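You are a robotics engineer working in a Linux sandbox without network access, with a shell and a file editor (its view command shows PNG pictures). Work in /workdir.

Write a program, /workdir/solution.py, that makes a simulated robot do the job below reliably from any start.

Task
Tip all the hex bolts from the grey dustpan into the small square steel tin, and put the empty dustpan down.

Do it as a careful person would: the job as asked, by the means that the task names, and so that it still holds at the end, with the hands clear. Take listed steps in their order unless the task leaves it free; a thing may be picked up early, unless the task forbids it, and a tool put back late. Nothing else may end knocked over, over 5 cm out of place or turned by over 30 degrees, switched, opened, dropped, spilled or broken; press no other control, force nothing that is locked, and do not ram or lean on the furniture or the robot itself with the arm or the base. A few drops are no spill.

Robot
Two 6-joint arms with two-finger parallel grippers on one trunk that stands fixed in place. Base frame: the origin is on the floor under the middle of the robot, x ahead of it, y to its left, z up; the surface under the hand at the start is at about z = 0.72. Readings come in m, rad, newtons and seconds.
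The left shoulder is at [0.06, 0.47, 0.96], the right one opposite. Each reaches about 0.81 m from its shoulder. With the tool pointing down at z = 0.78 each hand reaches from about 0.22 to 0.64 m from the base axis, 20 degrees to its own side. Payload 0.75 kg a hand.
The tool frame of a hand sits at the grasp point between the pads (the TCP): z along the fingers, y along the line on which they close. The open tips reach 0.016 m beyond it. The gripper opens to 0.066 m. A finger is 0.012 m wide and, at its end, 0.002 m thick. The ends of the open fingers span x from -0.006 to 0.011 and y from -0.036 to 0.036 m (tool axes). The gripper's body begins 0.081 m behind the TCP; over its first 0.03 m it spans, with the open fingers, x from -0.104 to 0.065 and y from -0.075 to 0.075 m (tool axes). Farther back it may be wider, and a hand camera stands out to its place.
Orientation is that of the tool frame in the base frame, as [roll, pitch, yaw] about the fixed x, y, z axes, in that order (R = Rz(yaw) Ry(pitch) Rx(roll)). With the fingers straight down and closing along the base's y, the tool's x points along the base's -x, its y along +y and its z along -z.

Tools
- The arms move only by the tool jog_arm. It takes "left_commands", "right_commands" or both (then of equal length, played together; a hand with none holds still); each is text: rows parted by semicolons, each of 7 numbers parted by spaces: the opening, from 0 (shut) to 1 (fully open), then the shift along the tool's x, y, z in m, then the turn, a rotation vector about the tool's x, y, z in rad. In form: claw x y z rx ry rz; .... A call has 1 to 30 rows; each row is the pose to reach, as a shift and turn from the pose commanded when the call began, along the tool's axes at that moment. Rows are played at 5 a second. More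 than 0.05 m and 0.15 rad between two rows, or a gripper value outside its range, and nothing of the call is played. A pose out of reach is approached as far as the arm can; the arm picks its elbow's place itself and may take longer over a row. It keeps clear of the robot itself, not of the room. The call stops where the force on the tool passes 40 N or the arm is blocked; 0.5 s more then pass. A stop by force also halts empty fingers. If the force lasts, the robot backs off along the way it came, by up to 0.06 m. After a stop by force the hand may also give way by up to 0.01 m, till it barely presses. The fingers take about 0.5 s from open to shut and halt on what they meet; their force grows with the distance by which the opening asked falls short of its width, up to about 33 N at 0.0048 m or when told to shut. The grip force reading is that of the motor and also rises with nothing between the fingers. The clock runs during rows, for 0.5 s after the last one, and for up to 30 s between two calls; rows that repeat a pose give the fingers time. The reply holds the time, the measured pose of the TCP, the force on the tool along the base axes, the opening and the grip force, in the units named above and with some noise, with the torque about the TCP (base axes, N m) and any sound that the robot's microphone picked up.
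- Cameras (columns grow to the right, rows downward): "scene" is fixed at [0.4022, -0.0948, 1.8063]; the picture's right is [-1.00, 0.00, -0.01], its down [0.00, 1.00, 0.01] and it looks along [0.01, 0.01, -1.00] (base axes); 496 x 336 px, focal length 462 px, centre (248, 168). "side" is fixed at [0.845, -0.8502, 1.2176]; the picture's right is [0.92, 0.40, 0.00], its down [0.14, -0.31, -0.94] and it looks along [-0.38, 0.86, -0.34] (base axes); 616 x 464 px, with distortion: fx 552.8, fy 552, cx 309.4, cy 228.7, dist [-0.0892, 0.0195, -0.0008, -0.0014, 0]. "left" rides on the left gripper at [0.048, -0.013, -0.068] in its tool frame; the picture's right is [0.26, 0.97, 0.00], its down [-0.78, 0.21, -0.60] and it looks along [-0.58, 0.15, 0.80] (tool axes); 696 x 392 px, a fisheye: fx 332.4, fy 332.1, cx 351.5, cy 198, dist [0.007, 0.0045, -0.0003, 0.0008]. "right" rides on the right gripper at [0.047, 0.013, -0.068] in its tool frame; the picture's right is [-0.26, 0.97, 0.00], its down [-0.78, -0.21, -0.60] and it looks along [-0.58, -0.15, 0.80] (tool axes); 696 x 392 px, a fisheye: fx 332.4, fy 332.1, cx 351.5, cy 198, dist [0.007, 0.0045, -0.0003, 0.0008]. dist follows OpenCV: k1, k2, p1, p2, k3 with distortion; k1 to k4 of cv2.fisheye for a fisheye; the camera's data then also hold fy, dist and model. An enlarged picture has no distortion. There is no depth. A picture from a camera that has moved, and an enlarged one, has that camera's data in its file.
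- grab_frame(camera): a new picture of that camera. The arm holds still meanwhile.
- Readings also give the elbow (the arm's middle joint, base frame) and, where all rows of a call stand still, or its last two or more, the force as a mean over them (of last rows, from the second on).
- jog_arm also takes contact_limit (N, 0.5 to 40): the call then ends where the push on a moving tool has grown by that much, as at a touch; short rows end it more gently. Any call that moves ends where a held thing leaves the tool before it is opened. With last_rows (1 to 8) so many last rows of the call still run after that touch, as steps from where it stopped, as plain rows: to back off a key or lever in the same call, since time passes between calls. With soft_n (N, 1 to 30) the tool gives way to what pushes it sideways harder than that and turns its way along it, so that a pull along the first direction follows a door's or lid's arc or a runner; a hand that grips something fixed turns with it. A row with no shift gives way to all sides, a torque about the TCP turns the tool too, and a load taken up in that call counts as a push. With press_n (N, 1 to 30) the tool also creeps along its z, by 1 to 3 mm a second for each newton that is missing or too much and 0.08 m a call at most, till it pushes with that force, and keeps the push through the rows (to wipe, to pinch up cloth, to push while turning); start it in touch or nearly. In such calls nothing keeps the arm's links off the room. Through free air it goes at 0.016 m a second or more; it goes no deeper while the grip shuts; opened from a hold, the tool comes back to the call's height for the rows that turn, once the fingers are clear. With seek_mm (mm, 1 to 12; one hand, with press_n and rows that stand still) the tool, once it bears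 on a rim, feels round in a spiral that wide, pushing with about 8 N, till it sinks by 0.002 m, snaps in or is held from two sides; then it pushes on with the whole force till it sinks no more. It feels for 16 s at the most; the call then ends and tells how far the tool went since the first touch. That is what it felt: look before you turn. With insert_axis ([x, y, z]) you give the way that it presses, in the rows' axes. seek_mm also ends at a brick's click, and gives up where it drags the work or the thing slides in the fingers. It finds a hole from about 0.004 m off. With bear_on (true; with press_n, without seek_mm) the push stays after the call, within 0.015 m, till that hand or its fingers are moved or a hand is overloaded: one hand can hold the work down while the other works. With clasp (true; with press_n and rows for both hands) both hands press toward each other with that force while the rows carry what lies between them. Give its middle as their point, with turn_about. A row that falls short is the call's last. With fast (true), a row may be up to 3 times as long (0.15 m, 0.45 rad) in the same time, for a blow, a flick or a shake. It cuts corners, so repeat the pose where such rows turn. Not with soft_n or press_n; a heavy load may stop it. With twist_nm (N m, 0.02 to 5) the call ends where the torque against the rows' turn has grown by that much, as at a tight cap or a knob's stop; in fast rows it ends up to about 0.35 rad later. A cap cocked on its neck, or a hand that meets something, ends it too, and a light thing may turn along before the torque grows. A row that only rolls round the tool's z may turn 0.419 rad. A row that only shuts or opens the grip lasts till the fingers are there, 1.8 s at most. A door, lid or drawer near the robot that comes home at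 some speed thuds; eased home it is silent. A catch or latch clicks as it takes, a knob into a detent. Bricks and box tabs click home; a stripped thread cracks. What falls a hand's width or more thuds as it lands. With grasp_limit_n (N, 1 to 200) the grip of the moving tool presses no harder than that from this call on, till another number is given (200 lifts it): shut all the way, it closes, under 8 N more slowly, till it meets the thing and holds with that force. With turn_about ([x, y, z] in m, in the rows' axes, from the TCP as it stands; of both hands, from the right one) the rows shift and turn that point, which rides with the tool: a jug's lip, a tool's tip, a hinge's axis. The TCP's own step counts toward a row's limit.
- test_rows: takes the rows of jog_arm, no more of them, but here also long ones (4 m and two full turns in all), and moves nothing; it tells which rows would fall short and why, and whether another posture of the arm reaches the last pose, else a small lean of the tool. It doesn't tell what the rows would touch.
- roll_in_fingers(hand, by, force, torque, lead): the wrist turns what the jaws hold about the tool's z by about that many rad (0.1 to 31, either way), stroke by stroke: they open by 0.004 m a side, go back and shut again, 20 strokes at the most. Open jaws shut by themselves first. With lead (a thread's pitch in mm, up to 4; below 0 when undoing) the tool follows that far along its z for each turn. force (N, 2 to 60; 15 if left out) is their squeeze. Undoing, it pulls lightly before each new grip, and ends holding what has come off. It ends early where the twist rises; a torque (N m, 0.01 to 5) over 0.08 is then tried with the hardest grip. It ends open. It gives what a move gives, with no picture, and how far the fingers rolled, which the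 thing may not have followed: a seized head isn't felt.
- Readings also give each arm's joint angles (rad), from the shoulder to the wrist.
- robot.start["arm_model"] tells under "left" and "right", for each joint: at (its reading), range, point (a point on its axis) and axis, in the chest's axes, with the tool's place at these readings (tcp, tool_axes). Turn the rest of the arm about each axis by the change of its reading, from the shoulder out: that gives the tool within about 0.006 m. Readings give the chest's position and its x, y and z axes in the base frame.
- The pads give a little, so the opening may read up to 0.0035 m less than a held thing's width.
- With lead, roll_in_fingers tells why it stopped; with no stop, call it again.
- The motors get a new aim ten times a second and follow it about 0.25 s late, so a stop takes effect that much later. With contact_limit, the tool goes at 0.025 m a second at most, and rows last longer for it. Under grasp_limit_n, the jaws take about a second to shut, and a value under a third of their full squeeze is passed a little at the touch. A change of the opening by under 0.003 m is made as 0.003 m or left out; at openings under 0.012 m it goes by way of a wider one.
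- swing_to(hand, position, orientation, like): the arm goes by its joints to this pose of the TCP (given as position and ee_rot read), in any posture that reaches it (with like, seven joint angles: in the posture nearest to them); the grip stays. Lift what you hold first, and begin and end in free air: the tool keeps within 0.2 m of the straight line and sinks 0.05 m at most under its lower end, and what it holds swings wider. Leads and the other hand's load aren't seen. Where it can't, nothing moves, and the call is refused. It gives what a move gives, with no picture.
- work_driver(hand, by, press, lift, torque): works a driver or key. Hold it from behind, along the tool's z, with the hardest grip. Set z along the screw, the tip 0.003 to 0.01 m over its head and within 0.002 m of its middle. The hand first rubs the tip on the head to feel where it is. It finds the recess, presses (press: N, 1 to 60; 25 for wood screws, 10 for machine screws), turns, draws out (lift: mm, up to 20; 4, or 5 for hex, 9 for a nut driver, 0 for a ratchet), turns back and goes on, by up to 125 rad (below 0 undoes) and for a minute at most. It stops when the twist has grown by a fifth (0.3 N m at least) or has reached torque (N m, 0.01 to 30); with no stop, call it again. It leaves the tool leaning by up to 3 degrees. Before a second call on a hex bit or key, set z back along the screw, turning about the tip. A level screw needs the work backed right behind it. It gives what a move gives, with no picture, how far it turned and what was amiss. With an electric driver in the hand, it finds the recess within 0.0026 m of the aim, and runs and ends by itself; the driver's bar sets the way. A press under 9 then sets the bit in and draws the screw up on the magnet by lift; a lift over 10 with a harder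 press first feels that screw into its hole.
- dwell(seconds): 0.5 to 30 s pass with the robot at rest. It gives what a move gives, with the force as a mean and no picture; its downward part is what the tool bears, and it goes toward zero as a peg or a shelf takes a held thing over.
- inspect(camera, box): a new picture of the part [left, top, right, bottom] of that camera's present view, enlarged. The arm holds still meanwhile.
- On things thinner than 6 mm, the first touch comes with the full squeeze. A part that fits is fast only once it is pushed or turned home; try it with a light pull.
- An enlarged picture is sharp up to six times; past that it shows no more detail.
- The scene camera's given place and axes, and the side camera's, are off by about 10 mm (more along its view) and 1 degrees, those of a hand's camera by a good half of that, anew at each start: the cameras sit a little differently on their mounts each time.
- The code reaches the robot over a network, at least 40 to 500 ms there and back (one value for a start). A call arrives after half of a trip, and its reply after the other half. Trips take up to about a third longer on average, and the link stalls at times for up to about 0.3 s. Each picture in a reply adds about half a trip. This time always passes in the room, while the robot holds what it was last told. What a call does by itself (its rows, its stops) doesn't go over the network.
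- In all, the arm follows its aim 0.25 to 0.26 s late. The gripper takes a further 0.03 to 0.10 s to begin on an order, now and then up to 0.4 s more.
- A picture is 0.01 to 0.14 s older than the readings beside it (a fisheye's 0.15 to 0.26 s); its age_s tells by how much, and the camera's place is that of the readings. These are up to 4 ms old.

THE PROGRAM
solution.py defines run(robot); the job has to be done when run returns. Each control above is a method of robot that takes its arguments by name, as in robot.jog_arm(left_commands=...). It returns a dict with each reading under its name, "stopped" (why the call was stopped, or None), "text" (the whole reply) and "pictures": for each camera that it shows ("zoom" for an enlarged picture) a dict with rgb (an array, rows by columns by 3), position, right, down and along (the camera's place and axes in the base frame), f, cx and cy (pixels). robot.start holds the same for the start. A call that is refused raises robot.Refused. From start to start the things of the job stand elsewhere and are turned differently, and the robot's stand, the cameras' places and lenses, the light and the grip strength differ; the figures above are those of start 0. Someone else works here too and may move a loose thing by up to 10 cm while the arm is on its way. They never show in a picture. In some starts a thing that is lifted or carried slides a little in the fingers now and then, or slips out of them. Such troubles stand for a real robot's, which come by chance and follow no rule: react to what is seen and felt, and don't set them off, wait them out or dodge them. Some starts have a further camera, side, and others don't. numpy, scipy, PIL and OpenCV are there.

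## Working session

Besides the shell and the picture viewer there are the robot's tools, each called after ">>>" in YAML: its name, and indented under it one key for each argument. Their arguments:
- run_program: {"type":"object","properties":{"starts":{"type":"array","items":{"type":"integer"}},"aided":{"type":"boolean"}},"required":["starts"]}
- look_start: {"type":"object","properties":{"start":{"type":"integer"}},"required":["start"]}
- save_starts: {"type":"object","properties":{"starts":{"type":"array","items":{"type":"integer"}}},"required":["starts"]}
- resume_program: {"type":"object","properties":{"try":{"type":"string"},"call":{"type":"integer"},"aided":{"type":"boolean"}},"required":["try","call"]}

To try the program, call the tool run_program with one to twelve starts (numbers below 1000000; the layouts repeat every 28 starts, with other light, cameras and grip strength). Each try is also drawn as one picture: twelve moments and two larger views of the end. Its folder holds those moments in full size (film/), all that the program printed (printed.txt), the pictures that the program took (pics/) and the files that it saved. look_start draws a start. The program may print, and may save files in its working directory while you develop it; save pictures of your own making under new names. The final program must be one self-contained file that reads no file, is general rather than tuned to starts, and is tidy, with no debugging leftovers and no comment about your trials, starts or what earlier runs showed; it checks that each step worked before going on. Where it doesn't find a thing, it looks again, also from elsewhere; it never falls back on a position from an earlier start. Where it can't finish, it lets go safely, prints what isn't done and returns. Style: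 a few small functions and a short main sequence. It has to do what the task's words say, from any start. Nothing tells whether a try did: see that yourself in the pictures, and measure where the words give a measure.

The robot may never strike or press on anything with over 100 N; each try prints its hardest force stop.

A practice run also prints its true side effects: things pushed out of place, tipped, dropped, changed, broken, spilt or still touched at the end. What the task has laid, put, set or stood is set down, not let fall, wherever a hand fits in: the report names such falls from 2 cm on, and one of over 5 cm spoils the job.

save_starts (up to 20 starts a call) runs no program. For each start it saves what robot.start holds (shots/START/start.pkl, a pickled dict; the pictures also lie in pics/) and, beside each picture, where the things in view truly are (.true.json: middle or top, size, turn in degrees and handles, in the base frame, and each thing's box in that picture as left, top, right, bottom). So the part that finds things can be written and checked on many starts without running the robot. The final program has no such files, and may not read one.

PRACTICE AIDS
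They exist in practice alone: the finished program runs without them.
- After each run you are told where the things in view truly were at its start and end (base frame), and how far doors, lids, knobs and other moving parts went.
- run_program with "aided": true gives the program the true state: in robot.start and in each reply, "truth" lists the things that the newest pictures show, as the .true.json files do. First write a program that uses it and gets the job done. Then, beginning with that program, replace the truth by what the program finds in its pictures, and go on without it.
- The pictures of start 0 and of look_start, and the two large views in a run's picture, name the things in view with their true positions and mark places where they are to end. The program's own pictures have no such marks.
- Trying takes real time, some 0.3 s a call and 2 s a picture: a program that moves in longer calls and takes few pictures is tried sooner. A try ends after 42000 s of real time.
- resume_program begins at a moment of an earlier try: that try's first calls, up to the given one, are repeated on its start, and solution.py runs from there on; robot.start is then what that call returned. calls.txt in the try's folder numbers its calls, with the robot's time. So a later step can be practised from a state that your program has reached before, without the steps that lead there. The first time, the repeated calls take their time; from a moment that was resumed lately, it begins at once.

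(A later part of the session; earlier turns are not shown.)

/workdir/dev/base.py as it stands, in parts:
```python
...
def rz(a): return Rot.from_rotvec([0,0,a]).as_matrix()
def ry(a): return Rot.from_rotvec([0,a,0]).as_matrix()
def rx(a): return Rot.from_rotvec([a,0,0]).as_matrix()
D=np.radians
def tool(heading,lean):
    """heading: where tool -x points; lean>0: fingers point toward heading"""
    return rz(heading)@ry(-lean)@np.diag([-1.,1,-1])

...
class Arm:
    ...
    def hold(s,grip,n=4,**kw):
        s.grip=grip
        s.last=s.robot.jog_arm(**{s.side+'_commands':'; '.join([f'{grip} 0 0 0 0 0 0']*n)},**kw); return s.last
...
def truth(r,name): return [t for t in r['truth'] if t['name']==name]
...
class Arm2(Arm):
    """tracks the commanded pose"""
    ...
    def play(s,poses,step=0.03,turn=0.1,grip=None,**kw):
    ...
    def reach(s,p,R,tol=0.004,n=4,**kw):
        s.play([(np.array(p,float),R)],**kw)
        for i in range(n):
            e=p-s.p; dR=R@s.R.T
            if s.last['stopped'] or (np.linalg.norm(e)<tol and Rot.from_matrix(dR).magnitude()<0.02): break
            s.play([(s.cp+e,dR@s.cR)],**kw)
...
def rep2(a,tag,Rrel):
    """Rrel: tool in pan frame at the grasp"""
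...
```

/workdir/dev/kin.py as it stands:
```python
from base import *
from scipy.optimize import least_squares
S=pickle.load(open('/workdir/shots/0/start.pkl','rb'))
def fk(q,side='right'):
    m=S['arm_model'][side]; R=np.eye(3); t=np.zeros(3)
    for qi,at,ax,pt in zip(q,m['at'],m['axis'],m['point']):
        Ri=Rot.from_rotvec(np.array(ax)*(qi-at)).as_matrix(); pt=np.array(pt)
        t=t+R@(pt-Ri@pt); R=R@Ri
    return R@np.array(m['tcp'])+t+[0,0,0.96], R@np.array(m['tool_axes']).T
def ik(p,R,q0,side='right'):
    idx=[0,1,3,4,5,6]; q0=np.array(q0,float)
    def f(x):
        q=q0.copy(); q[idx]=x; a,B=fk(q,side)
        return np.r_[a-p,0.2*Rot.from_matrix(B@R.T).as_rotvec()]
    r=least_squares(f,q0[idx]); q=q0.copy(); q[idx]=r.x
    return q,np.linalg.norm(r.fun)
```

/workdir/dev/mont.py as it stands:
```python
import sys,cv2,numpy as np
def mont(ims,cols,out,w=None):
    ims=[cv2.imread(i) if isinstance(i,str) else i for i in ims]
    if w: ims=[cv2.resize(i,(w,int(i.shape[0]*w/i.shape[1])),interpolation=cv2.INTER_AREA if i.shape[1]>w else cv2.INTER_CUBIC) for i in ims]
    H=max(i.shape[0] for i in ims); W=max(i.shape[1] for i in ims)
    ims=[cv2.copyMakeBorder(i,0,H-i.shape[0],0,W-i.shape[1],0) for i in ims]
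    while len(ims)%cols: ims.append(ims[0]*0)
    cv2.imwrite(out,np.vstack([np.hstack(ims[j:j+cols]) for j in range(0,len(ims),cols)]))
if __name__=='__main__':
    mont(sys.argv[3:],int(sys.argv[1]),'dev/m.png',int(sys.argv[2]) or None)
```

```bash
cd /workdir; for d in $(ls -d runs/* | tail -3); do echo $d; cat $d/out.txt; done
```

```text
runs/007_start3
at       t  7.8 kin ypr[-180.    0.   -0.] w0.046 0.1 tilt0 foot0.72 dev[-0. -0. -0.] tcp[ -1. 118.  11.] b[ 38  30 -22][ 38  10 -22][ 38 -10 -22]
closed   t  9.3 kin ypr[-180.    0.    0.] w0.003 28.5 tilt0 foot0.72 dev[ 0. -0. -7.] tcp[ -2. 114.  10.] b[ 36  27 -22][ 34   7 -22][ 34 -13 -22]
lifted   t 10.6 kin ypr[-180.   -2.    0.] w0.0032 28.5 tilt2 foot0.718 dev[ 1.  1. -8.] tcp[ -3. 116.  11.] b[ 36  29 -22][ 35   8 -22][ 34 -12 -22]
STOP stopped in row 4 (right hand): the held thing left the tool; the commanded pose is now the measured one
lifted   t 12.7 kin ypr[-180.   -2.   -0.] w0.0 21.2 tilt0 foot0.72 dev[-0.  2. -8.] tcp[ -2. 114.  49.] b[ 38  28 -22][ 35   8 -22][ 34 -13 -22]
runs/007_start6
at       t  8.3 kin ypr[-180.   -0.   -0.] w0.046 0.0 tilt0 foot0.72 dev[-0.  0. -0.] tcp[  0. 118.  10.] b[ 38  30 -22][ 38  10 -22][ 38 -10 -22]
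closed   t 10.2 kin ypr[179.   0.  -1.] w0.0026 25.3 tilt0 foot0.72 dev[ 1. -0.  1.] tcp[ -2. 124.  11.] b[ 37  32 -22][ 37  12 -22][ 38  -8 -22]
lifted   t 12.1 kin ypr[-180.   -2.   -0.] w0.0026 26.4 tilt3 foot0.719 dev[3. 2. 2.] tcp[ -2. 124.  11.] b[ 38  32 -21][ 37  12 -21][ 38  -8 -21]
lifted   t 13.6 kin ypr[-180.   -2.    0.] w0.0039 26.4 tilt9 foot0.72 dev[ 9.  3. -0.] tcp[ -3. 124.  12.] b[ 37  31 -22][ 37  12 -22][ 37  -9 -22]
lifted   t 15.1 kin ypr[-180.   -3.    0.] w0.0039 25.8 tilt10 foot0.757 dev[10.  3. -1.] tcp[ -2. 124.  10.] b[ 37  31 -22][ 37  11 -21][ 37  -9 -22]
dwell    t 26.4 kin ypr[-180.   -2.    0.] w0.0039 26.1 tilt10 foot0.76 dev[10.  3. -1.] tcp[ -3. 124.  10.] b[ 37  31 -21][ 37  12 -21][ 37  -9 -21]
tilt 0   t 29.6 kin ypr[162.  -2.   1.] w0.0055 25.8 tilt13 foot0.728 dev[ 8. 11. 14.] tcp[ -4. 124.   9.] b[ 37  31 -22][ 37  10 -22][ 37 -10 -22]
tilt 10  t 31.5 kin ypr[161.   7.   2.] w0.0057 25.9 tilt17 foot0.72 dev[10.  4. 12.] tcp[ -3. 125.   9.] b[ 37  31 -21][ 37  11 -21][ 37  -9 -21]
tilt 20  t 33.5 kin ypr[162.  18.   3.] w0.0083 25.3 tilt23 foot0.731 dev[ 17. -11.  13.] tcp[  1. 126.   9.] b[109 -93 -21][ 90 -97 -22][  95 -112  -21]
tilt 30  t 35.4 kin ypr[162.  28.   2.] w0.0036 26.1 tilt24 foot0.762 dev[ 6. -5.  2.] tcp[  2. 126.  12.] b[ 132 -101  -19][ 105 -101  -23][ 113 -115  -21]
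tilt 40  t 37.6 kin ypr[162.  38.   2.] w0.0029 26.0 tilt33 foot0.773 dev[ 1. -5.  3.] tcp[  2. 127.  14.] b[ 229 -129  -51][107 -98 -23][ 118 -114  -21]
tilt 50  t 39.5 kin ypr[162.  48.   3.] w0.0026 26.6 tilt43 foot0.777 dev[-1. -5.  3.] tcp[  2. 127.  14.] b[ 239 -117  -43][ 217 -130  -64][ 246 -159  -36]
tilt 60  t 41.4 kin ypr[161.  59.   1.] w0.0026 26.1 tilt54 foot0.794 dev[ 0. -5.  3.] tcp[  1. 129.  10.] b[ 256 -108  -34][ 238 -122  -59][ 262 -150  -25]
tilt 70  t 43.6 kin ypr[161.  69.   1.] w0.0026 25.7 tilt64 foot0.794 dev[-2. -5.  3.] tcp[  1. 129.  14.] b[ 253 -107  -23][ 240 -120  -50][ 258 -149  -14]
tilt 80  t 45.5 kin ypr[162.  80.   2.] w0.0026 25.7 tilt74 foot0.792 dev[ 3. -6.  2.] tcp[  1. 130.  -0.] b[ 249 -103    0][ 241 -119  -28][ 253 -144   14]
tilt 90  t 47.5 kin ypr[-140.   89.   61.] w0.0026 26.0 tilt83 foot0.783 dev[-7. -6.  3.] tcp[  3. 128.  21.] b[ 233 -114   -2][ 229 -124  -34][ 233 -156    5]
runs/007_start7
at       t  8.1 kin ypr[-180.    0.   -0.] w0.046 0.1 tilt0 foot0.72 dev[-0. -0. -0.] tcp[ -1. 119.  10.] b[ 38  30 -22][ 38  10 -22][ 38 -10 -22]
closed   t 10.0 kin ypr[-180.    0.   -0.] w0.0025 32.3 tilt0 foot0.72 dev[ 0. -0.  1.] tcp[ -2. 121.  10.] b[ 38  31 -22][ 38  11 -22][ 38  -9 -22]
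lifted   t 11.9 kin ypr[-180.   -2.    1.] w0.0026 32.6 tilt3 foot0.719 dev[2. 1. 2.] tcp[ -2. 121.  10.] b[ 37  31 -22][ 37  11 -22][ 37  -9 -22]
lifted   t 13.4 kin ypr[-179.   -2.    0.] w0.0026 32.8 tilt3 foot0.746 dev[3. 2. 1.] tcp[ -3. 121.   9.] b[ 37  31 -21][ 37  11 -21][ 37  -9 -21]
lifted   t 15.0 kin ypr[-180.   -3.    1.] w0.0027 33.2 tilt3 foot0.78 dev[2. 1. 1.] tcp[ -3. 121.  10.] b[ 37  31 -21][ 37  11 -21][ 37  -9 -22]
dwell    t 26.4 kin ypr[-180.   -2.    0.] w0.0027 33.2 tilt3 foot0.788 dev[3. 2. 2.] tcp[ -2. 121.  10.] b[ 38  31 -21][ 37  11 -21][ 38  -9 -21]
tilt 0   t 29.6 kin ypr[161.  -1.   0.] w0.0027 33.4 tilt2 foot0.784 dev[2. 1. 2.] tcp[ -1. 121.  12.] b[ 39  30 -22][ 38  10 -21][ 38 -10 -21]
tilt 10  t 31.5 kin ypr[160.   8.   1.] w0.0027 32.6 tilt10 foot0.766 dev[3. 1. 2.] tcp[ -4. 121.  11.] b[ 37  30 -22][ 38  10 -21][ 37 -10 -21]
tilt 20  t 33.5 kin ypr[161.  18.   1.] w0.0027 32.7 tilt19 foot0.765 dev[2. 1. 2.] tcp[ -4. 120.  13.] b[ 38  32 -21][ 37  11 -22][ 37  -9 -22]
tilt 30  t 35.4 kin ypr[161.  28.   1.] w0.0026 33.6 tilt29 foot0.767 dev[10.  0.  1.] tcp[ -7. 120.  -5.] b[250  -3 -48][259  26 -47][266 -79 -23]
tilt 40  t 37.7 kin ypr[162.  38.   2.] w0.0026 33.3 tilt39 foot0.764 dev[ 5. -0.  2.] tcp[ -7. 119.   7.] b[251  -1 -32][258  27 -28][263 -80 -11]
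tilt 50  t 39.6 kin ypr[162.  49.   3.] w0.0026 33.4 tilt49 foot0.764 dev[ 4. -0.  2.] tcp[ -7. 118.  10.] b[252  -3 -16][259  25 -10][261 -81   7]
tilt 60  t 41.6 kin ypr[160.  60.   0.] w0.0026 33.6 tilt59 foot0.779 dev[-2. -0.  4.] tcp[ -5. 115.  20.] b[261  -2  -4][266  25   5][267 -83  12]
tilt 70  t 43.8 kin ypr[160.  70.   1.] w0.0026 33.0 tilt69 foot0.779 dev[-3. -0.  4.] tcp[ -4. 114.  24.] b[257  -7  15][261  20  25][258 -88  30]
tilt 80  t 45.8 kin ypr[161.  80.   1.] w0.0026 32.9 tilt80 foot0.78 dev[2. 0. 4.] tcp[ -5. 115.  15.] b[248  -3  35][250  25  43][247 -82  59]
tilt 90  t 47.7 kin ypr[-131.   89.   70.] w0.0026 33.6 tilt89 foot0.774 dev[-0. -1.  4.] tcp[ -4. 115.  18.] b[233 -12  45][234  16  54][225 -91  67]
```

```bash
cd /workdir; cat dev/base.py > solution.py; cat >> solution.py <<'EOF'
import sys
def run(robot):
    np.set_printoptions(precision=3,suppress=True)
    sys.stdout=open('out.txt','w',buffering=1)
    A=Arm2(robot,'right')
    Rrel=rz(np.pi).T@tool(0,D(25)); gl=np.array([-0.012,0.119,-0.006])
    def where():
        t=truth(A.last,'dustpan')[0]; Rp=rz(D(t['yaw'])); return np.array(t['centre'])+Rp@gl,Rp@Rrel
    for attempt in range(3):
        g,R1=where()
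        A.play([(g-0.15*R1[:,2],R1)],turn=0.14,grip=0.7)
        robot.grab_frame(camera='right'); g,R1=where()
        A.reach(g-0.07*R1[:,2],R1); robot.grab_frame(camera='right')
        A.reach(g,R1,step=0.015)
        A.hold(0.0); rep2(A,'closed',Rrel); robot.grab_frame(camera='right')
        for dz in (0.04,0.07,0.1):
            A.play([(g+[0,0,dz],R1)],step=0.01); rep2(A,'lifted',Rrel)
            if A.last['stopped']: break
        if A.last['stopped']: continue
        for dy in (0.08,-0.02,0.08,0):
            A.play([(g+[-0.05,dy,0.11],R1)],step=0.015); rep2(A,'carry',Rrel)
            if A.last['stopped']: break
        if A.last['stopped']: continue
        A.play([(g+[0,0,0.0],R1)],step=0.01); rep2(A,'down',Rrel)
        A.hold(0.7); A.play([(g-0.15*R1[:,2],R1)])
        return
EOF
```

```text
(no output)
```

>>> run_program:
  starts: [6,3,9,1,2,5]
  aided: true

```text
start 6: the program ran to its end; ended at 31 s after 19 calls; force stops 0; side effects: none; picture: runs/008_start6/film.png
truly, at the start (base frame, m): dustpan middle [0.498, -0.25, 0.752], turned 180.0 degrees; drip tray middle [0.501, 0.06, 0.745], turned -36.0 degrees; hex bolt middle [0.46, -0.28, 0.73], turned 180.0 degrees; hex bolt middle [0.46, -0.26, 0.73], turned 180.0 degrees; hex bolt middle [0.46, -0.24, 0.73], turned 180.0 degrees; brass priming plug middle [0.53, 0.19, 0.73], turned 180.0 degrees
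truly, at the end (base frame, m): dustpan middle [0.486, -0.243, 0.752], turned -176.0 degrees; drip tray middle [0.501, 0.06, 0.745], turned -36.0 degrees; hex bolt middle [0.451, -0.276, 0.73], turned -177.0 degrees; hex bolt middle [0.449, -0.256, 0.73], turned -178.0 degrees; hex bolt middle [0.448, -0.237, 0.73], turned -176.0 degrees; pressure gauge middle [0.6, -0.512, 0.801], turned -90.0 degrees; brass manifold block middle [0.6, -0.55, 0.74], turned -90.0 degrees; brass priming plug middle [0.6, -0.59, 0.77], turned -90.0 degrees; white dust cap middle [0.755, -0.478, 0.729], turned 93.0 degrees; brass pipe nipple middle [0.56, -0.68, 0.745], turned 180.0 degrees; white dust cap middle [0.799, -0.452, 0.729], turned -158.0 degrees; brass pipe nipple middle [0.64, -0.68, 0.745], turned 180.0 degrees; unfinished jet pump middle [0.8, -0.138, 0.862], turned -90.0 degrees; parts tray middle [0.8, -0.5, 0.74], turned -90.0 degrees; white dust cap middle [0.824, -0.523, 0.729], turned -20.0 degrees; brass priming plug middle [0.53, 0.19, 0.73], turned 180.0 degrees

start 3: the program ran to its end; ended at 39 s after 30 calls; force stops 0; side effects: none; picture: runs/008_start3/film.png
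truly, at the start (base frame, m): dustpan middle [0.598, -0.25, 0.752], turned 180.0 degrees; drip tray middle [0.46, 0.11, 0.745], turned 15.0 degrees; hex bolt middle [0.56, -0.28, 0.73], turned 180.0 degrees; hex bolt middle [0.56, -0.26, 0.73], turned 180.0 degrees; hex bolt middle [0.56, -0.24, 0.73], turned 180.0 degrees
truly, at the end (base frame, m): dustpan middle [0.615, -0.258, 0.752], turned 165.0 degrees; drip tray middle [0.46, 0.11, 0.745], turned 15.0 degrees; hex bolt middle [0.571, -0.275, 0.73], turned 168.0 degrees; hex bolt middle [0.579, -0.255, 0.73], turned 167.0 degrees; hex bolt middle [0.585, -0.235, 0.73], turned 166.0 degrees; pressure gauge middle [0.7, -0.512, 0.801], turned -90.0 degrees; brass manifold block middle [0.7, -0.55, 0.74], turned -90.0 degrees; brass priming plug middle [0.7, -0.59, 0.77], turned -90.0 degrees; brass pipe nipple middle [0.66, -0.68, 0.745], turned 180.0 degrees; white dust cap middle [0.899, -0.452, 0.729], turned -158.0 degrees; parts tray middle [0.9, -0.5, 0.74], turned -90.0 degrees; unfinished jet pump middle [0.9, -0.138, 0.862], turned -90.0 degrees; white dust cap middle [0.924, -0.523, 0.729], turned -20.0 degrees; white dust cap middle [0.908, -0.567, 0.729], turned -3.0 degrees; white dust cap middle [0.948, -0.476, 0.729], turned -91.0 degrees

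start 9: the program ran to its end; ended at 29 s after 19 calls; force stops 0; side effects: none; picture: runs/008_start9/film.png
truly, at the start (base frame, m): dustpan middle [0.498, -0.25, 0.752], turned 180.0 degrees; drip tray middle [0.326, 0.065, 0.745], turned 140.0 degrees; hex bolt middle [0.46, -0.28, 0.73], turned 180.0 degrees; hex bolt middle [0.46, -0.26, 0.73], turned 180.0 degrees; hex bolt middle [0.46, -0.24, 0.73], turned 180.0 degrees; brass priming plug middle [0.53, 0.19, 0.73], turned 180.0 degrees
truly, at the end (base frame, m): dustpan middle [0.484, -0.239, 0.752], turned -175.0 degrees; drip tray middle [0.326, 0.065, 0.745], turned 140.0 degrees; hex bolt middle [0.449, -0.273, 0.73], turned -174.0 degrees; hex bolt middle [0.448, -0.253, 0.73], turned -176.0 degrees; hex bolt middle [0.446, -0.233, 0.73], turned -175.0 degrees; pressure gauge middle [0.6, -0.512, 0.801], turned -90.0 degrees; brass manifold block middle [0.6, -0.55, 0.74], turned -90.0 degrees; brass priming plug middle [0.6, -0.59, 0.77], turned -90.0 degrees; white dust cap middle [0.755, -0.478, 0.729], turned 93.0 degrees; brass pipe nipple middle [0.56, -0.68, 0.745], turned 180.0 degrees; white dust cap middle [0.77, -0.521, 0.729], turned -77.0 degrees; white dust cap middle [0.799, -0.452, 0.729], turned -158.0 degrees; brass pipe nipple middle [0.64, -0.68, 0.745], turned 180.0 degrees; unfinished jet pump middle [0.8, -0.138, 0.862], turned -90.0 degrees; parts tray middle [0.8, -0.5, 0.74], turned -90.0 degrees; brass priming plug middle [0.53, 0.19, 0.73], turned 180.0 degrees

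start 1: the program ran to its end; ended at 30 s after 19 calls; force stops 0; side effects: none; picture: runs/008_start1/film.png
truly, at the start (base frame, m): dustpan middle [0.548, -0.3, 0.752], turned 180.0 degrees; drip tray middle [0.513, -0.037, 0.745], turned 109.0 degrees; hex bolt middle [0.51, -0.33, 0.73], turned 180.0 degrees; hex bolt middle [0.51, -0.31, 0.73], turned 180.0 degrees; hex bolt middle [0.51, -0.29, 0.73], turned 180.0 degrees; brass priming plug middle [0.58, 0.14, 0.73], turned 180.0 degrees
truly, at the end (base frame, m): dustpan middle [0.532, -0.283, 0.752], turned -175.0 degrees; drip tray middle [0.513, -0.037, 0.745], turned 109.0 degrees; hex bolt middle [0.497, -0.315, 0.73], turned -176.0 degrees; hex bolt middle [0.496, -0.296, 0.73], turned -175.0 degrees; hex bolt middle [0.494, -0.276, 0.73], turned -174.0 degrees; pressure gauge middle [0.65, -0.562, 0.801], turned -90.0 degrees; brass manifold block middle [0.65, -0.6, 0.74], turned -90.0 degrees; brass priming plug middle [0.65, -0.64, 0.77], turned -90.0 degrees; brass pipe nipple middle [0.61, -0.73, 0.745], turned 180.0 degrees; brass priming plug middle [0.58, 0.14, 0.73], turned 180.0 degrees; white dust cap middle [0.849, -0.502, 0.729], turned -158.0 degrees; brass pipe nipple middle [0.69, -0.73, 0.745], turned 180.0 degrees; unfinished jet pump middle [0.85, -0.188, 0.862], turned -90.0 degrees; parts tray middle [0.85, -0.55, 0.74], turned -90.0 degrees; white dust cap middle [0.874, -0.573, 0.729], turned -20.0 degrees; white dust cap middle [0.898, -0.526, 0.729], turned -91.0 degrees

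start 2: the program ran to its end; ended at 27 s after 19 calls; force stops 0; side effects: none; picture: runs/008_start2/film.png
truly, at the start (base frame, m): dustpan middle [0.598, -0.25, 0.752], turned -180.0 degrees; drip tray middle [0.559, 0.023, 0.745], turned 97.0 degrees; hex bolt middle [0.56, -0.28, 0.73], turned 180.0 degrees; hex bolt middle [0.56, -0.26, 0.73], turned -180.0 degrees; hex bolt middle [0.56, -0.24, 0.73], turned -180.0 degrees; brass priming plug middle [0.63, 0.19, 0.73], turned -180.0 degrees
truly, at the end (base frame, m): dustpan middle [0.591, -0.249, 0.752], turned -179.0 degrees; drip tray middle [0.559, 0.023, 0.745], turned 97.0 degrees; hex bolt middle [0.554, -0.279, 0.73], turned -178.0 degrees; hex bolt middle [0.553, -0.259, 0.73], turned -179.0 degrees; hex bolt middle [0.553, -0.239, 0.73], turned -179.0 degrees; pressure gauge middle [0.7, -0.512, 0.801], turned -90.0 degrees; brass manifold block middle [0.7, -0.55, 0.74], turned -90.0 degrees; brass priming plug middle [0.7, -0.59, 0.77], turned -90.0 degrees; brass pipe nipple middle [0.66, -0.68, 0.745], turned 180.0 degrees; white dust cap middle [0.855, -0.478, 0.729], turned 93.0 degrees; white dust cap middle [0.87, -0.52, 0.729], turned -77.0 degrees; brass pipe nipple middle [0.74, -0.68, 0.745], turned 180.0 degrees; white dust cap middle [0.9, -0.451, 0.729], turned -158.0 degrees; parts tray middle [0.9, -0.5, 0.74], turned -90.0 degrees; white dust cap middle [0.865, -0.582, 0.729], turned -177.0 degrees; unfinished jet pump middle [0.9, -0.138, 0.862], turned -90.0 degrees

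start 5: the program ran to its end; ended at 30 s after 19 calls; force stops 0; side effects: none; picture: runs/008_start5/film.png
truly, at the start (base frame, m): dustpan middle [0.598, -0.3, 0.752], turned 180.0 degrees; drip tray middle [0.389, -0.017, 0.745], turned -17.0 degrees; hex bolt middle [0.56, -0.33, 0.73], turned 180.0 degrees; hex bolt middle [0.56, -0.31, 0.73], turned 180.0 degrees; hex bolt middle [0.56, -0.29, 0.73], turned 180.0 degrees; brass priming plug middle [0.63, 0.14, 0.73], turned 180.0 degrees
truly, at the end (base frame, m): dustpan middle [0.595, -0.304, 0.752], turned 178.0 degrees; drip tray middle [0.389, -0.017, 0.745], turned -17.0 degrees; hex bolt middle [0.556, -0.331, 0.73], turned 178.0 degrees; hex bolt middle [0.557, -0.312, 0.73], turned 179.0 degrees; hex bolt middle [0.557, -0.291, 0.73], turned 179.0 degrees; pressure gauge middle [0.7, -0.562, 0.801], turned -90.0 degrees; brass manifold block middle [0.7, -0.6, 0.74], turned -90.0 degrees; brass priming plug middle [0.7, -0.64, 0.77], turned -90.0 degrees; brass pipe nipple middle [0.66, -0.73, 0.745], turned 180.0 degrees; brass pipe nipple middle [0.74, -0.73, 0.745], turned 180.0 degrees; white dust cap middle [0.899, -0.502, 0.729], turned -158.0 degrees; parts tray middle [0.9, -0.55, 0.74], turned -90.0 degrees; unfinished jet pump middle [0.9, -0.188, 0.862], turned -90.0 degrees; brass priming plug middle [0.63, 0.14, 0.73], turned 180.0 degrees; white dust cap middle [0.924, -0.573, 0.729], turned -20.0 degrees; white dust cap middle [0.908, -0.617, 0.729], turned -3.0 degrees
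```

```bash
cd /workdir; for d in $(ls -d runs/* | tail -6); do echo $d; cat $d/out.txt | sed 's/ b\[.*//; s/kin ypr//'; done
```

```text
runs/008_start1
closed   t 10.3 [179.  -0.  -1.] w0.0025 33.0 tilt0 foot0.72 dev[0. 0. 3.] tcp[-13. 134.  -5.]
lifted   t 12.1 [-180.   -2.   -0.] w0.0025 33.0 tilt5 foot0.719 dev[5. 2. 3.] tcp[-13. 133.  -7.]
lifted   t 13.6 [-180.   -2.    0.] w0.0025 32.9 tilt5 foot0.746 dev[5. 1. 3.] tcp[-12. 132.  -6.]
lifted   t 14.8 [-180.   -3.    0.] w0.0027 33.5 tilt6 foot0.768 dev[6. 2. 2.] tcp[-15. 131.  -8.]
carry    t 16.9 [-180.   -2.    0.] w0.0027 33.4 tilt5 foot0.791 dev[4. 2. 2.] tcp[-13. 132.  -6.]
carry    t 19.0 [-179.   -2.   -0.] w0.0027 33.0 tilt5 foot0.79 dev[5. 1. 2.] tcp[-12. 130.  -5.]
carry    t 21.1 [-180.   -1.    0.] w0.0027 32.4 tilt5 foot0.803 dev[4. 3. 2.] tcp[-13. 132.  -6.]
carry    t 23.0 [-179.   -2.    0.] w0.0029 32.7 tilt7 foot0.778 dev[6. 6. 2.] tcp[-14. 131.  -6.]
down     t 26.3 [-180.   -0.   -0.] w0.0025 33.4 tilt0 foot0.72 dev[0. 0. 4.] tcp[-13. 134.  -4.]
runs/008_start2
closed   t  8.6 [180.   0.  -0.] w0.0026 31.8 tilt0 foot0.72 dev[-0. -0. -0.] tcp[-13. 118.  -6.]
lifted   t 10.3 [-180.   -2.    0.] w0.0026 31.5 tilt4 foot0.72 dev[ 3.  2. -0.] tcp[-14. 118.  -6.]
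lifted   t 11.6 [-180.   -3.    1.] w0.0028 32.2 tilt5 foot0.742 dev[ 4.  2. -0.] tcp[-14. 119.  -5.]
lifted   t 12.8 [-180.   -3.    1.] w0.0029 31.6 tilt6 foot0.767 dev[ 5.  3. -1.] tcp[-14. 119.  -6.]
carry    t 14.8 [-180.   -2.    1.] w0.0029 31.7 tilt7 foot0.778 dev[ 6.  3. -1.] tcp[-13. 117.  -5.]
carry    t 16.7 [-179.   -2.    1.] w0.003 31.5 tilt6 foot0.784 dev[ 5.  3. -1.] tcp[-15. 120.  -5.]
carry    t 18.7 [-179.   -0.    0.] w0.003 31.8 tilt7 foot0.792 dev[ 6.  3. -1.] tcp[-12. 117.  -5.]
carry    t 20.5 [-180.   -2.    1.] w0.003 31.9 tilt6 foot0.781 dev[ 5.  3. -1.] tcp[-14. 119.  -4.]
down     t 23.6 [-179.   -1.   -0.] w0.0026 32.0 tilt0 foot0.72 dev[0. 1. 0.] tcp[-14. 118.  -6.]
runs/008_start3
closed   t  9.8 [-179.    0.    1.] w0.0029 28.5 tilt0 foot0.72 dev[-0. -0. -7.] tcp[-14. 114.  -6.]
lifted   t 11.3 [-180.   -2.    0.] w0.0034 28.5 tilt3 foot0.722 dev[ 3.  2. -9.] tcp[-15. 116.  -5.]
STOP stopped in row 4 (right hand): the held thing left the tool; the commanded pose is now the measured one
lifted   t 13.3 [180.  -2.  -0.] w0.0 20.8 tilt0 foot0.72 dev[-0.  2. -8.] tcp[-14. 114.  43.]
closed   t 20.8 [173.   0.   0.] w0.0029 28.0 tilt0 foot0.72 dev[-0. -0. -7.] tcp[-13. 114.  -6.]
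lifted   t 22.4 [172.  -2.   1.] w0.0034 28.0 tilt4 foot0.724 dev[ 3.  2. -9.] tcp[-14. 116.  -6.]
lifted   t 23.8 [172.  -2.   1.] w0.0034 27.8 tilt4 foot0.753 dev[ 3.  1. -9.] tcp[-15. 116.  -5.]
lifted   t 25.0 [172.  -2.   1.] w0.0034 28.4 tilt4 foot0.777 dev[ 3.  1. -9.] tcp[-15. 117.  -5.]
carry    t 27.1 [172.  -1.   1.] w0.0034 27.9 tilt4 foot0.793 dev[ 3.  1. -9.] tcp[-14. 116.  -3.]
carry    t 29.1 [172.  -2.   1.] w0.0034 28.0 tilt4 foot0.796 dev[ 3.  2. -9.] tcp[-15. 116.  -5.]
carry    t 31.1 [173.  -0.   1.] w0.0034 28.5 tilt4 foot0.809 dev[ 3.  2. -9.] tcp[-15. 116.  -3.]
carry    t 32.9 [172.  -2.   1.] w0.0034 28.4 tilt4 foot0.796 dev[ 3.  2. -9.] tcp[-15. 117.  -4.]
down     t 36.1 [173.  -0.   1.] w0.0029 27.8 tilt0 foot0.72 dev[-1.  0. -7.] tcp[-14. 114.  -5.]
runs/008_start5
closed   t 10.2 [-179.    0.    0.] w0.0026 22.8 tilt0 foot0.72 dev[-0. -0. -2.] tcp[-14. 110.  -6.]
lifted   t 12.1 [-179.   -2.    0.] w0.0036 22.8 tilt3 foot0.72 dev[ 3.  2. -3.] tcp[-14. 113.  -4.]
lifted   t 13.5 [-179.   -3.    0.] w0.0036 22.7 tilt4 foot0.746 dev[ 4.  3. -4.] tcp[-14. 113.  -6.]
lifted   t 14.8 [-179.   -3.    0.] w0.0036 22.9 tilt4 foot0.774 dev[ 4.  2. -4.] tcp[-16. 114.  -6.]
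carry    t 16.9 [-179.   -2.    1.] w0.0036 22.8 tilt4 foot0.793 dev[ 3.  2. -4.] tcp[-16. 116.  -4.]
carry    t 19.0 [-179.   -2.   -0.] w0.0036 23.3 tilt4 foot0.793 dev[ 4.  3. -4.] tcp[-15. 114.  -6.]
carry    t 21.1 [-179.   -1.    0.] w0.0036 23.0 tilt4 foot0.807 dev[ 4.  2. -4.] tcp[-16. 115.  -5.]
carry    t 23.0 [-179.   -2.    0.] w0.0036 23.2 tilt4 foot0.793 dev[ 4.  3. -4.] tcp[-16. 114.  -5.]
down     t 26.3 [-179.   -1.   -0.] w0.003 23.0 tilt0 foot0.72 dev[ 0.  1. -2.] tcp[-14. 111.  -6.]
runs/008_start6
closed   t 10.4 [179.  -0.  -0.] w0.0026 25.3 tilt0 foot0.72 dev[0. 0. 1.] tcp[-13. 124.  -6.]
lifted   t 12.5 [-180.   -2.    0.] w0.0031 26.4 tilt6 foot0.72 dev[6. 2. 1.] tcp[-13. 125.  -8.]
lifted   t 14.0 [-179.   -2.    0.] w0.0034 26.4 tilt8 foot0.735 dev[8. 3. 0.] tcp[-13. 124.  -6.]
lifted   t 15.3 [-179.   -3.    0.] w0.0034 25.8 tilt9 foot0.763 dev[ 9.  3. -0.] tcp[-12. 125.  -8.]
carry    t 17.4 [-179.   -2.    1.] w0.0036 26.3 tilt9 foot0.775 dev[ 9.  3. -0.] tcp[-12. 124.  -8.]
carry    t 19.6 [-179.   -2.    0.] w0.0036 25.8 tilt8 foot0.78 dev[8. 3. 0.] tcp[-13. 124.  -5.]
carry    t 21.7 [-179.   -0.   -0.] w0.0036 26.0 tilt9 foot0.786 dev[ 9.  3. -1.] tcp[-12. 124.  -7.]
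carry    t 23.6 [-179.   -2.    0.] w0.0036 26.3 tilt9 foot0.778 dev[ 9.  3. -0.] tcp[-12. 124.  -8.]
down     t 26.9 [-180.   -1.   -0.] w0.0026 26.0 tilt0 foot0.72 dev[1. 1. 4.] tcp[-11. 123.  -7.]
runs/008_start9
closed   t  9.5 [179.  -0.  -1.] w0.0027 26.8 tilt0 foot0.72 dev[ 0. -0.  2.] tcp[-13. 129.  -5.]
lifted   t 11.3 [-180.   -2.    0.] w0.0027 26.8 tilt6 foot0.72 dev[5. 2. 3.] tcp[-14. 129.  -6.]
lifted   t 12.8 [-180.   -2.    1.] w0.0036 26.8 tilt10 foot0.728 dev[10.  3.  1.] tcp[-14. 130.  -7.]
lifted   t 14.0 [-180.   -2.    1.] w0.0036 26.6 tilt11 foot0.755 dev[10.  3.  1.] tcp[-13. 129.  -7.]
carry    t 16.0 [-180.   -1.    1.] w0.0036 27.8 tilt11 foot0.764 dev[10.  4.  1.] tcp[-12. 127.  -7.]
carry    t 18.0 [-179.   -2.    1.] w0.0036 26.8 tilt11 foot0.772 dev[10.  3.  0.] tcp[-14. 127.  -7.]
carry    t 20.1 [-180.   -0.    0.] w0.0036 27.0 tilt11 foot0.776 dev[10.  4.  0.] tcp[-13. 127.  -8.]
carry    t 21.9 [-179.   -2.    1.] w0.0036 27.1 tilt11 foot0.769 dev[10.  3.  0.] tcp[-14. 127.  -8.]
down     t 25.1 [-180.   -0.   -0.] w0.0027 26.9 tilt0 foot0.72 dev[0. 1. 5.] tcp[-13. 129.  -5.]
```

```bash
cd /workdir; python3 dev/mont.py 3 500 $(ls runs/008_start1/pics/*right.png | grep -v 000_) $(ls runs/007_start7/pics/*side.png | grep -v 000_)
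cd dev; python3 -c "
from base import *
import json
# platform front-edge: rays from the side and scene cameras
def ray(c,u,v):
    A=np.array([c['right'],c['down'],c['along']]); x,y=(u-c['cx'])/c['f'],(v-c['cy'])/c['f']
    if c.get('model')=='radial':
        K=np.array([[c['f'],0,c['cx']],[0,c['fy'],c['cy']],[0,0,1]]); x,y=cv2.undistortPoints(np.array([[[u,v]]],float),K,np.array(c['dist']))[0,0]
    return np.array(c['position']),A.T@[x,y,1]
def at(c,u,v,z):
    o,d=ray(c,u,v); return (o+d*(z-o[2])/d[2]).round(3)
S=lambda i:pickle.load(open(f'../shots/{i}/start.pkl','rb'))['pictures']
for z in (0.80,0.83,0.86,0.89):
    print(z,'s0 scene',at(S(0)['scene'],353,168,z),'s0 side corner',at(S(0)['side'],292,163,z),at(S(0)['side'],0,258,z),'s22',at(S(22)['scene'],289,168,z),'s17',at(S(17)['scene'],270,100,z))
print('table edge',at(S(0)['scene'],297,100,0.72),at(S(22)['scene'],277,100,0.72))
"
```

```text
0.8 s0 scene [ 0.185 -0.08   0.8  ] s0 side corner [0.073 0.775 0.8  ] [-0.11  -0.194  0.8  ] s22 [ 0.207 -0.043  0.8  ] s17 [ 0.184 -0.001  0.8  ]
0.83 s0 scene [ 0.191 -0.08   0.83 ] s0 side corner [0.128 0.659 0.83 ] [-0.041 -0.241  0.83 ] s22 [ 0.21  -0.042  0.83 ] s17 [ 0.201 -0.003  0.83 ]
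0.86 s0 scene [ 0.198 -0.081  0.86 ] s0 side corner [0.184 0.542 0.86 ] [ 0.027 -0.288  0.86 ] s22 [ 0.214 -0.041  0.86 ] s17 [ 0.217 -0.006  0.86 ]
0.89 s0 scene [ 0.204 -0.081  0.89 ] s0 side corner [0.239 0.425 0.89 ] [ 0.096 -0.335  0.89 ] s22 [ 0.217 -0.04   0.89 ] s17 [ 0.234 -0.009  0.89 ]
table edge [ 0.299 -0.238  0.72 ] [ 0.228 -0.221  0.72 ]
```

View /workdir/dev/m.png

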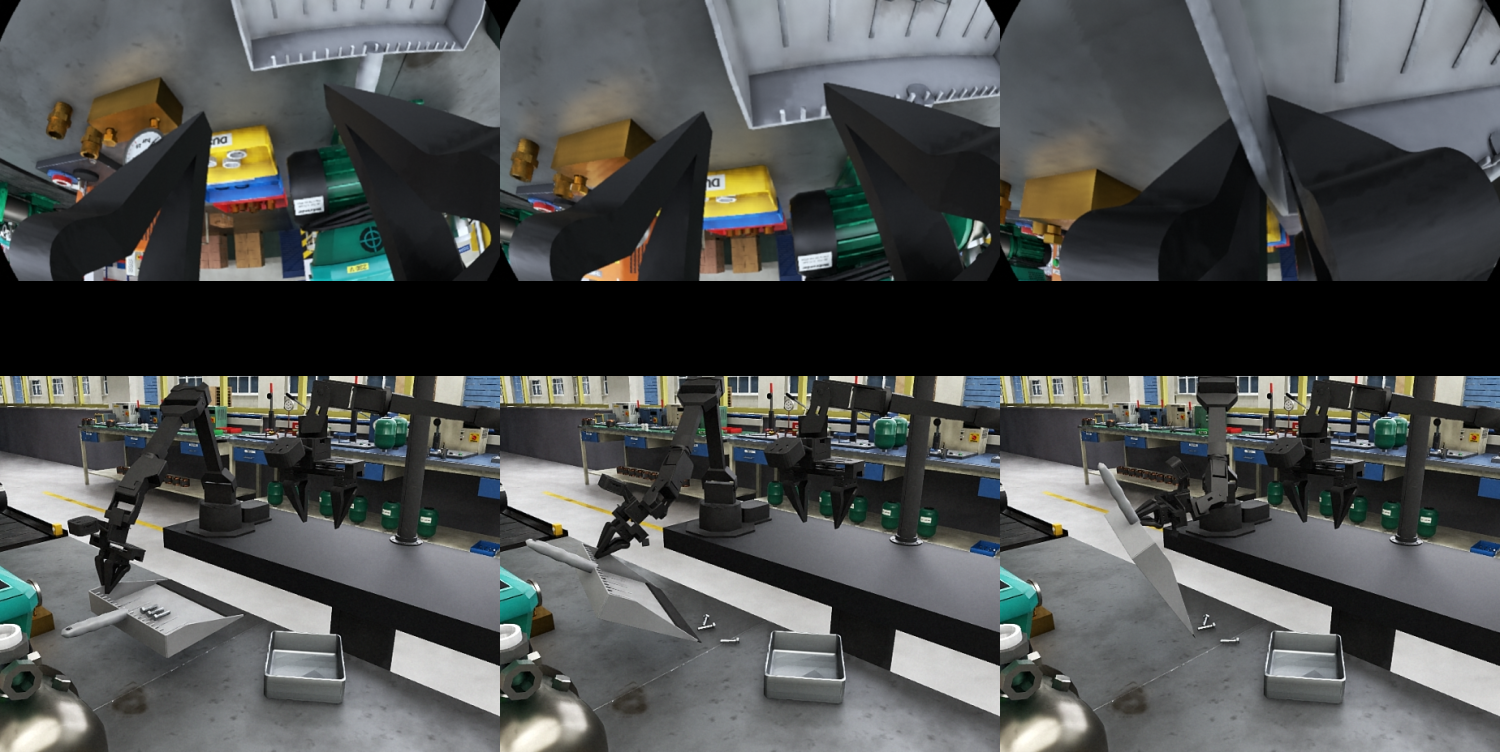

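```bash
cd /workdir; ls dev runs; cat > dev/reach.py <<'EOF'
from kin import *
import json,glob
np.set_printoptions(precision=2,suppress=True,linewidth=170)
SH=np.array([0.06,-0.47,0.96])
def layouts():
    out=[]
    for i in range(28):
        d={}
        for f in glob.glob(f'/workdir/shots/{i}/pics/*.true.json'):
            for t in json.load(open(f))['things']: d[t['name']]=t
        out.append((np.array(d['dustpan']['centre']),np.array(d['drip tray']['centre'])))
    return out
G=np.array([-0.012,0.119,0.026]); E=np.array([0.165,-0.095,0.0])
def pose(tin,pitch,roll,psi,lean,z=0.785):
    Rp=rz(psi)@rx(D(roll))@ry(D(pitch)); Rrel=rz(np.pi).T@tool(0,D(lean))
    o=np.r_[tin[:2],z]-Rp@E
    return o+Rp@G,Rp@Rrel,o,Rp
if __name__=='__main__':
  for lean in (25,35):
    print('lean',lean)
    for tin in [(0.46,0.11),(0.577,-0.007),(0.298,0.105),(0.357,0.154),(0.445,-0.094)]:
        print(' tin',tin,np.hypot(tin[0]-.06,tin[1]+.47).round(3))
        for pitch,roll in [(0,5),(20,7),(45,12),(70,15),(95,15)]:
            ok=[]
            for psi in range(90,280,5):
                p,R,o,Rp=pose(np.array(tin),pitch,roll,D(psi),lean); w=p-0.2*R[:,2]
                if np.linalg.norm(w-SH)<0.59 and (w[0]>0.25 or w[2]>0.92): ok.append(psi)
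            p,R,o,Rp=pose(np.array(tin),pitch,roll,0,lean); w=p-0.2*R[:,2]-np.r_[tin,0]
            print('   ',pitch,roll,'wrist off',w,'psi',ok[:1],ok[-1:])
EOF
cd dev; python3 reach.py
```

```text
dev:
base.py
kin.py
m.png
mont.py
scenes0.png
scenes1.png
scenes2.png

runs:
003_start6
004_start6
005_start3
005_start6
005_start9
006_start3
006_start4
006_start6
006_start7
007_start3
007_start6
007_start7
008_start1
008_start2
008_start3
008_start5
008_start6
008_start9
lean 25
 tin (0.46, 0.11) 0.705
    0 5 wrist off [-0.09  0.2   1.01] psi [90] [165]
    20 7 wrist off [-0.02  0.18  1.04] psi [100] [180]
    45 12 wrist off [0.08 0.17 1.04] psi [130] [215]
    70 15 wrist off [0.16 0.17 0.99] psi [140] [240]
    95 15 wrist off [0.21 0.19 0.91] psi [185] [245]
 tin (0.577, -0.007) 0.694
    0 5 wrist off [-0.09  0.2   1.01] psi [90] [155]
    20 7 wrist off [-0.02  0.18  1.04] psi [90] [170]
    45 12 wrist off [0.08 0.17 1.04] psi [115] [205]
    70 15 wrist off [0.16 0.17 0.99] psi [125] [230]
    95 15 wrist off [0.21 0.19 0.91] psi [125] [235]
 tin (0.298, 0.105) 0.622
    0 5 wrist off [-0.09  0.2   1.01] psi [90] [200]
    20 7 wrist off [-0.02  0.18  1.04] psi [90] [220]
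    45 12 wrist off [0.08 0.17 1.04] psi [115] [250]
    70 15 wrist off [0.16 0.17 0.99] psi [135] [270]
    95 15 wrist off [0.21 0.19 0.91] psi [220] [275]
 tin (0.357, 0.154) 0.691
    0 5 wrist off [-0.09  0.2   1.01] psi [90] [180]
    20 7 wrist off [-0.02  0.18  1.04] psi [105] [195]
    45 12 wrist off [0.08 0.17 1.04] psi [135] [225]
    70 15 wrist off [0.16 0.17 0.99] psi [145] [250]
    95 15 wrist off [0.21 0.19 0.91] psi [210] [260]
 tin (0.445, -0.094) 0.538
    0 5 wrist off [-0.09  0.2   1.01] psi [90] [200]
    20 7 wrist off [-0.02  0.18  1.04] psi [90] [220]
    45 12 wrist off [0.08 0.17 1.04] psi [90] [255]
    70 15 wrist off [0.16 0.17 0.99] psi [90] [265]
    95 15 wrist off [0.21 0.19 0.91] psi [190] [265]
lean 35
 tin (0.46, 0.11) 0.705
    0 5 wrist off [-0.06  0.2   0.99] psi [90] [175]
    20 7 wrist off [0.01 0.19 1.01] psi [105] [190]
    45 12 wrist off [0.09 0.17 1.  ] psi [130] [215]
    70 15 wrist off [0.16 0.17 0.96] psi [140] [235]
    95 15 wrist off [0.19 0.19 0.88] psi [180] [240]
 tin (0.577, -0.007) 0.694
    0 5 wrist off [-0.06  0.2   0.99] psi [90] [165]
    20 7 wrist off [0.01 0.19 1.01] psi [90] [180]
    45 12 wrist off [0.09 0.17 1.  ] psi [110] [205]
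    70 15 wrist off [0.16 0.17 0.96] psi [120] [225]
    95 15 wrist off [0.19 0.19 0.88] psi [125] [230]
 tin (0.298, 0.105) 0.622
    0 5 wrist off [-0.06  0.2   0.99] psi [90] [210]
    20 7 wrist off [0.01 0.19 1.01] psi [90] [230]
    45 12 wrist off [0.09 0.17 1.  ] psi [115] [255]
    70 15 wrist off [0.16 0.17 0.96] psi [130] [270]
    95 15 wrist off [0.19 0.19 0.88] psi [215] [270]
 tin (0.357, 0.154) 0.691
    0 5 wrist off [-0.06  0.2   0.99] psi [90] [185]
    20 7 wrist off [0.01 0.19 1.01] psi [110] [205]
    45 12 wrist off [0.09 0.17 1.  ] psi [135] [230]
    70 15 wrist off [0.16 0.17 0.96] psi [145] [250]
    95 15 wrist off [0.19 0.19 0.88] psi [205] [255]
 tin (0.445, -0.094) 0.538
    0 5 wrist off [-0.06  0.2   0.99] psi [90] [210]
    20 7 wrist off [0.01 0.19 1.01] psi [90] [230]
    45 12 wrist off [0.09 0.17 1.  ] psi [90] [255]
    70 15 wrist off [0.16 0.17 0.96] psi [90] [265]
    95 15 wrist off [0.19 0.19 0.88] psi [180] [260]
```

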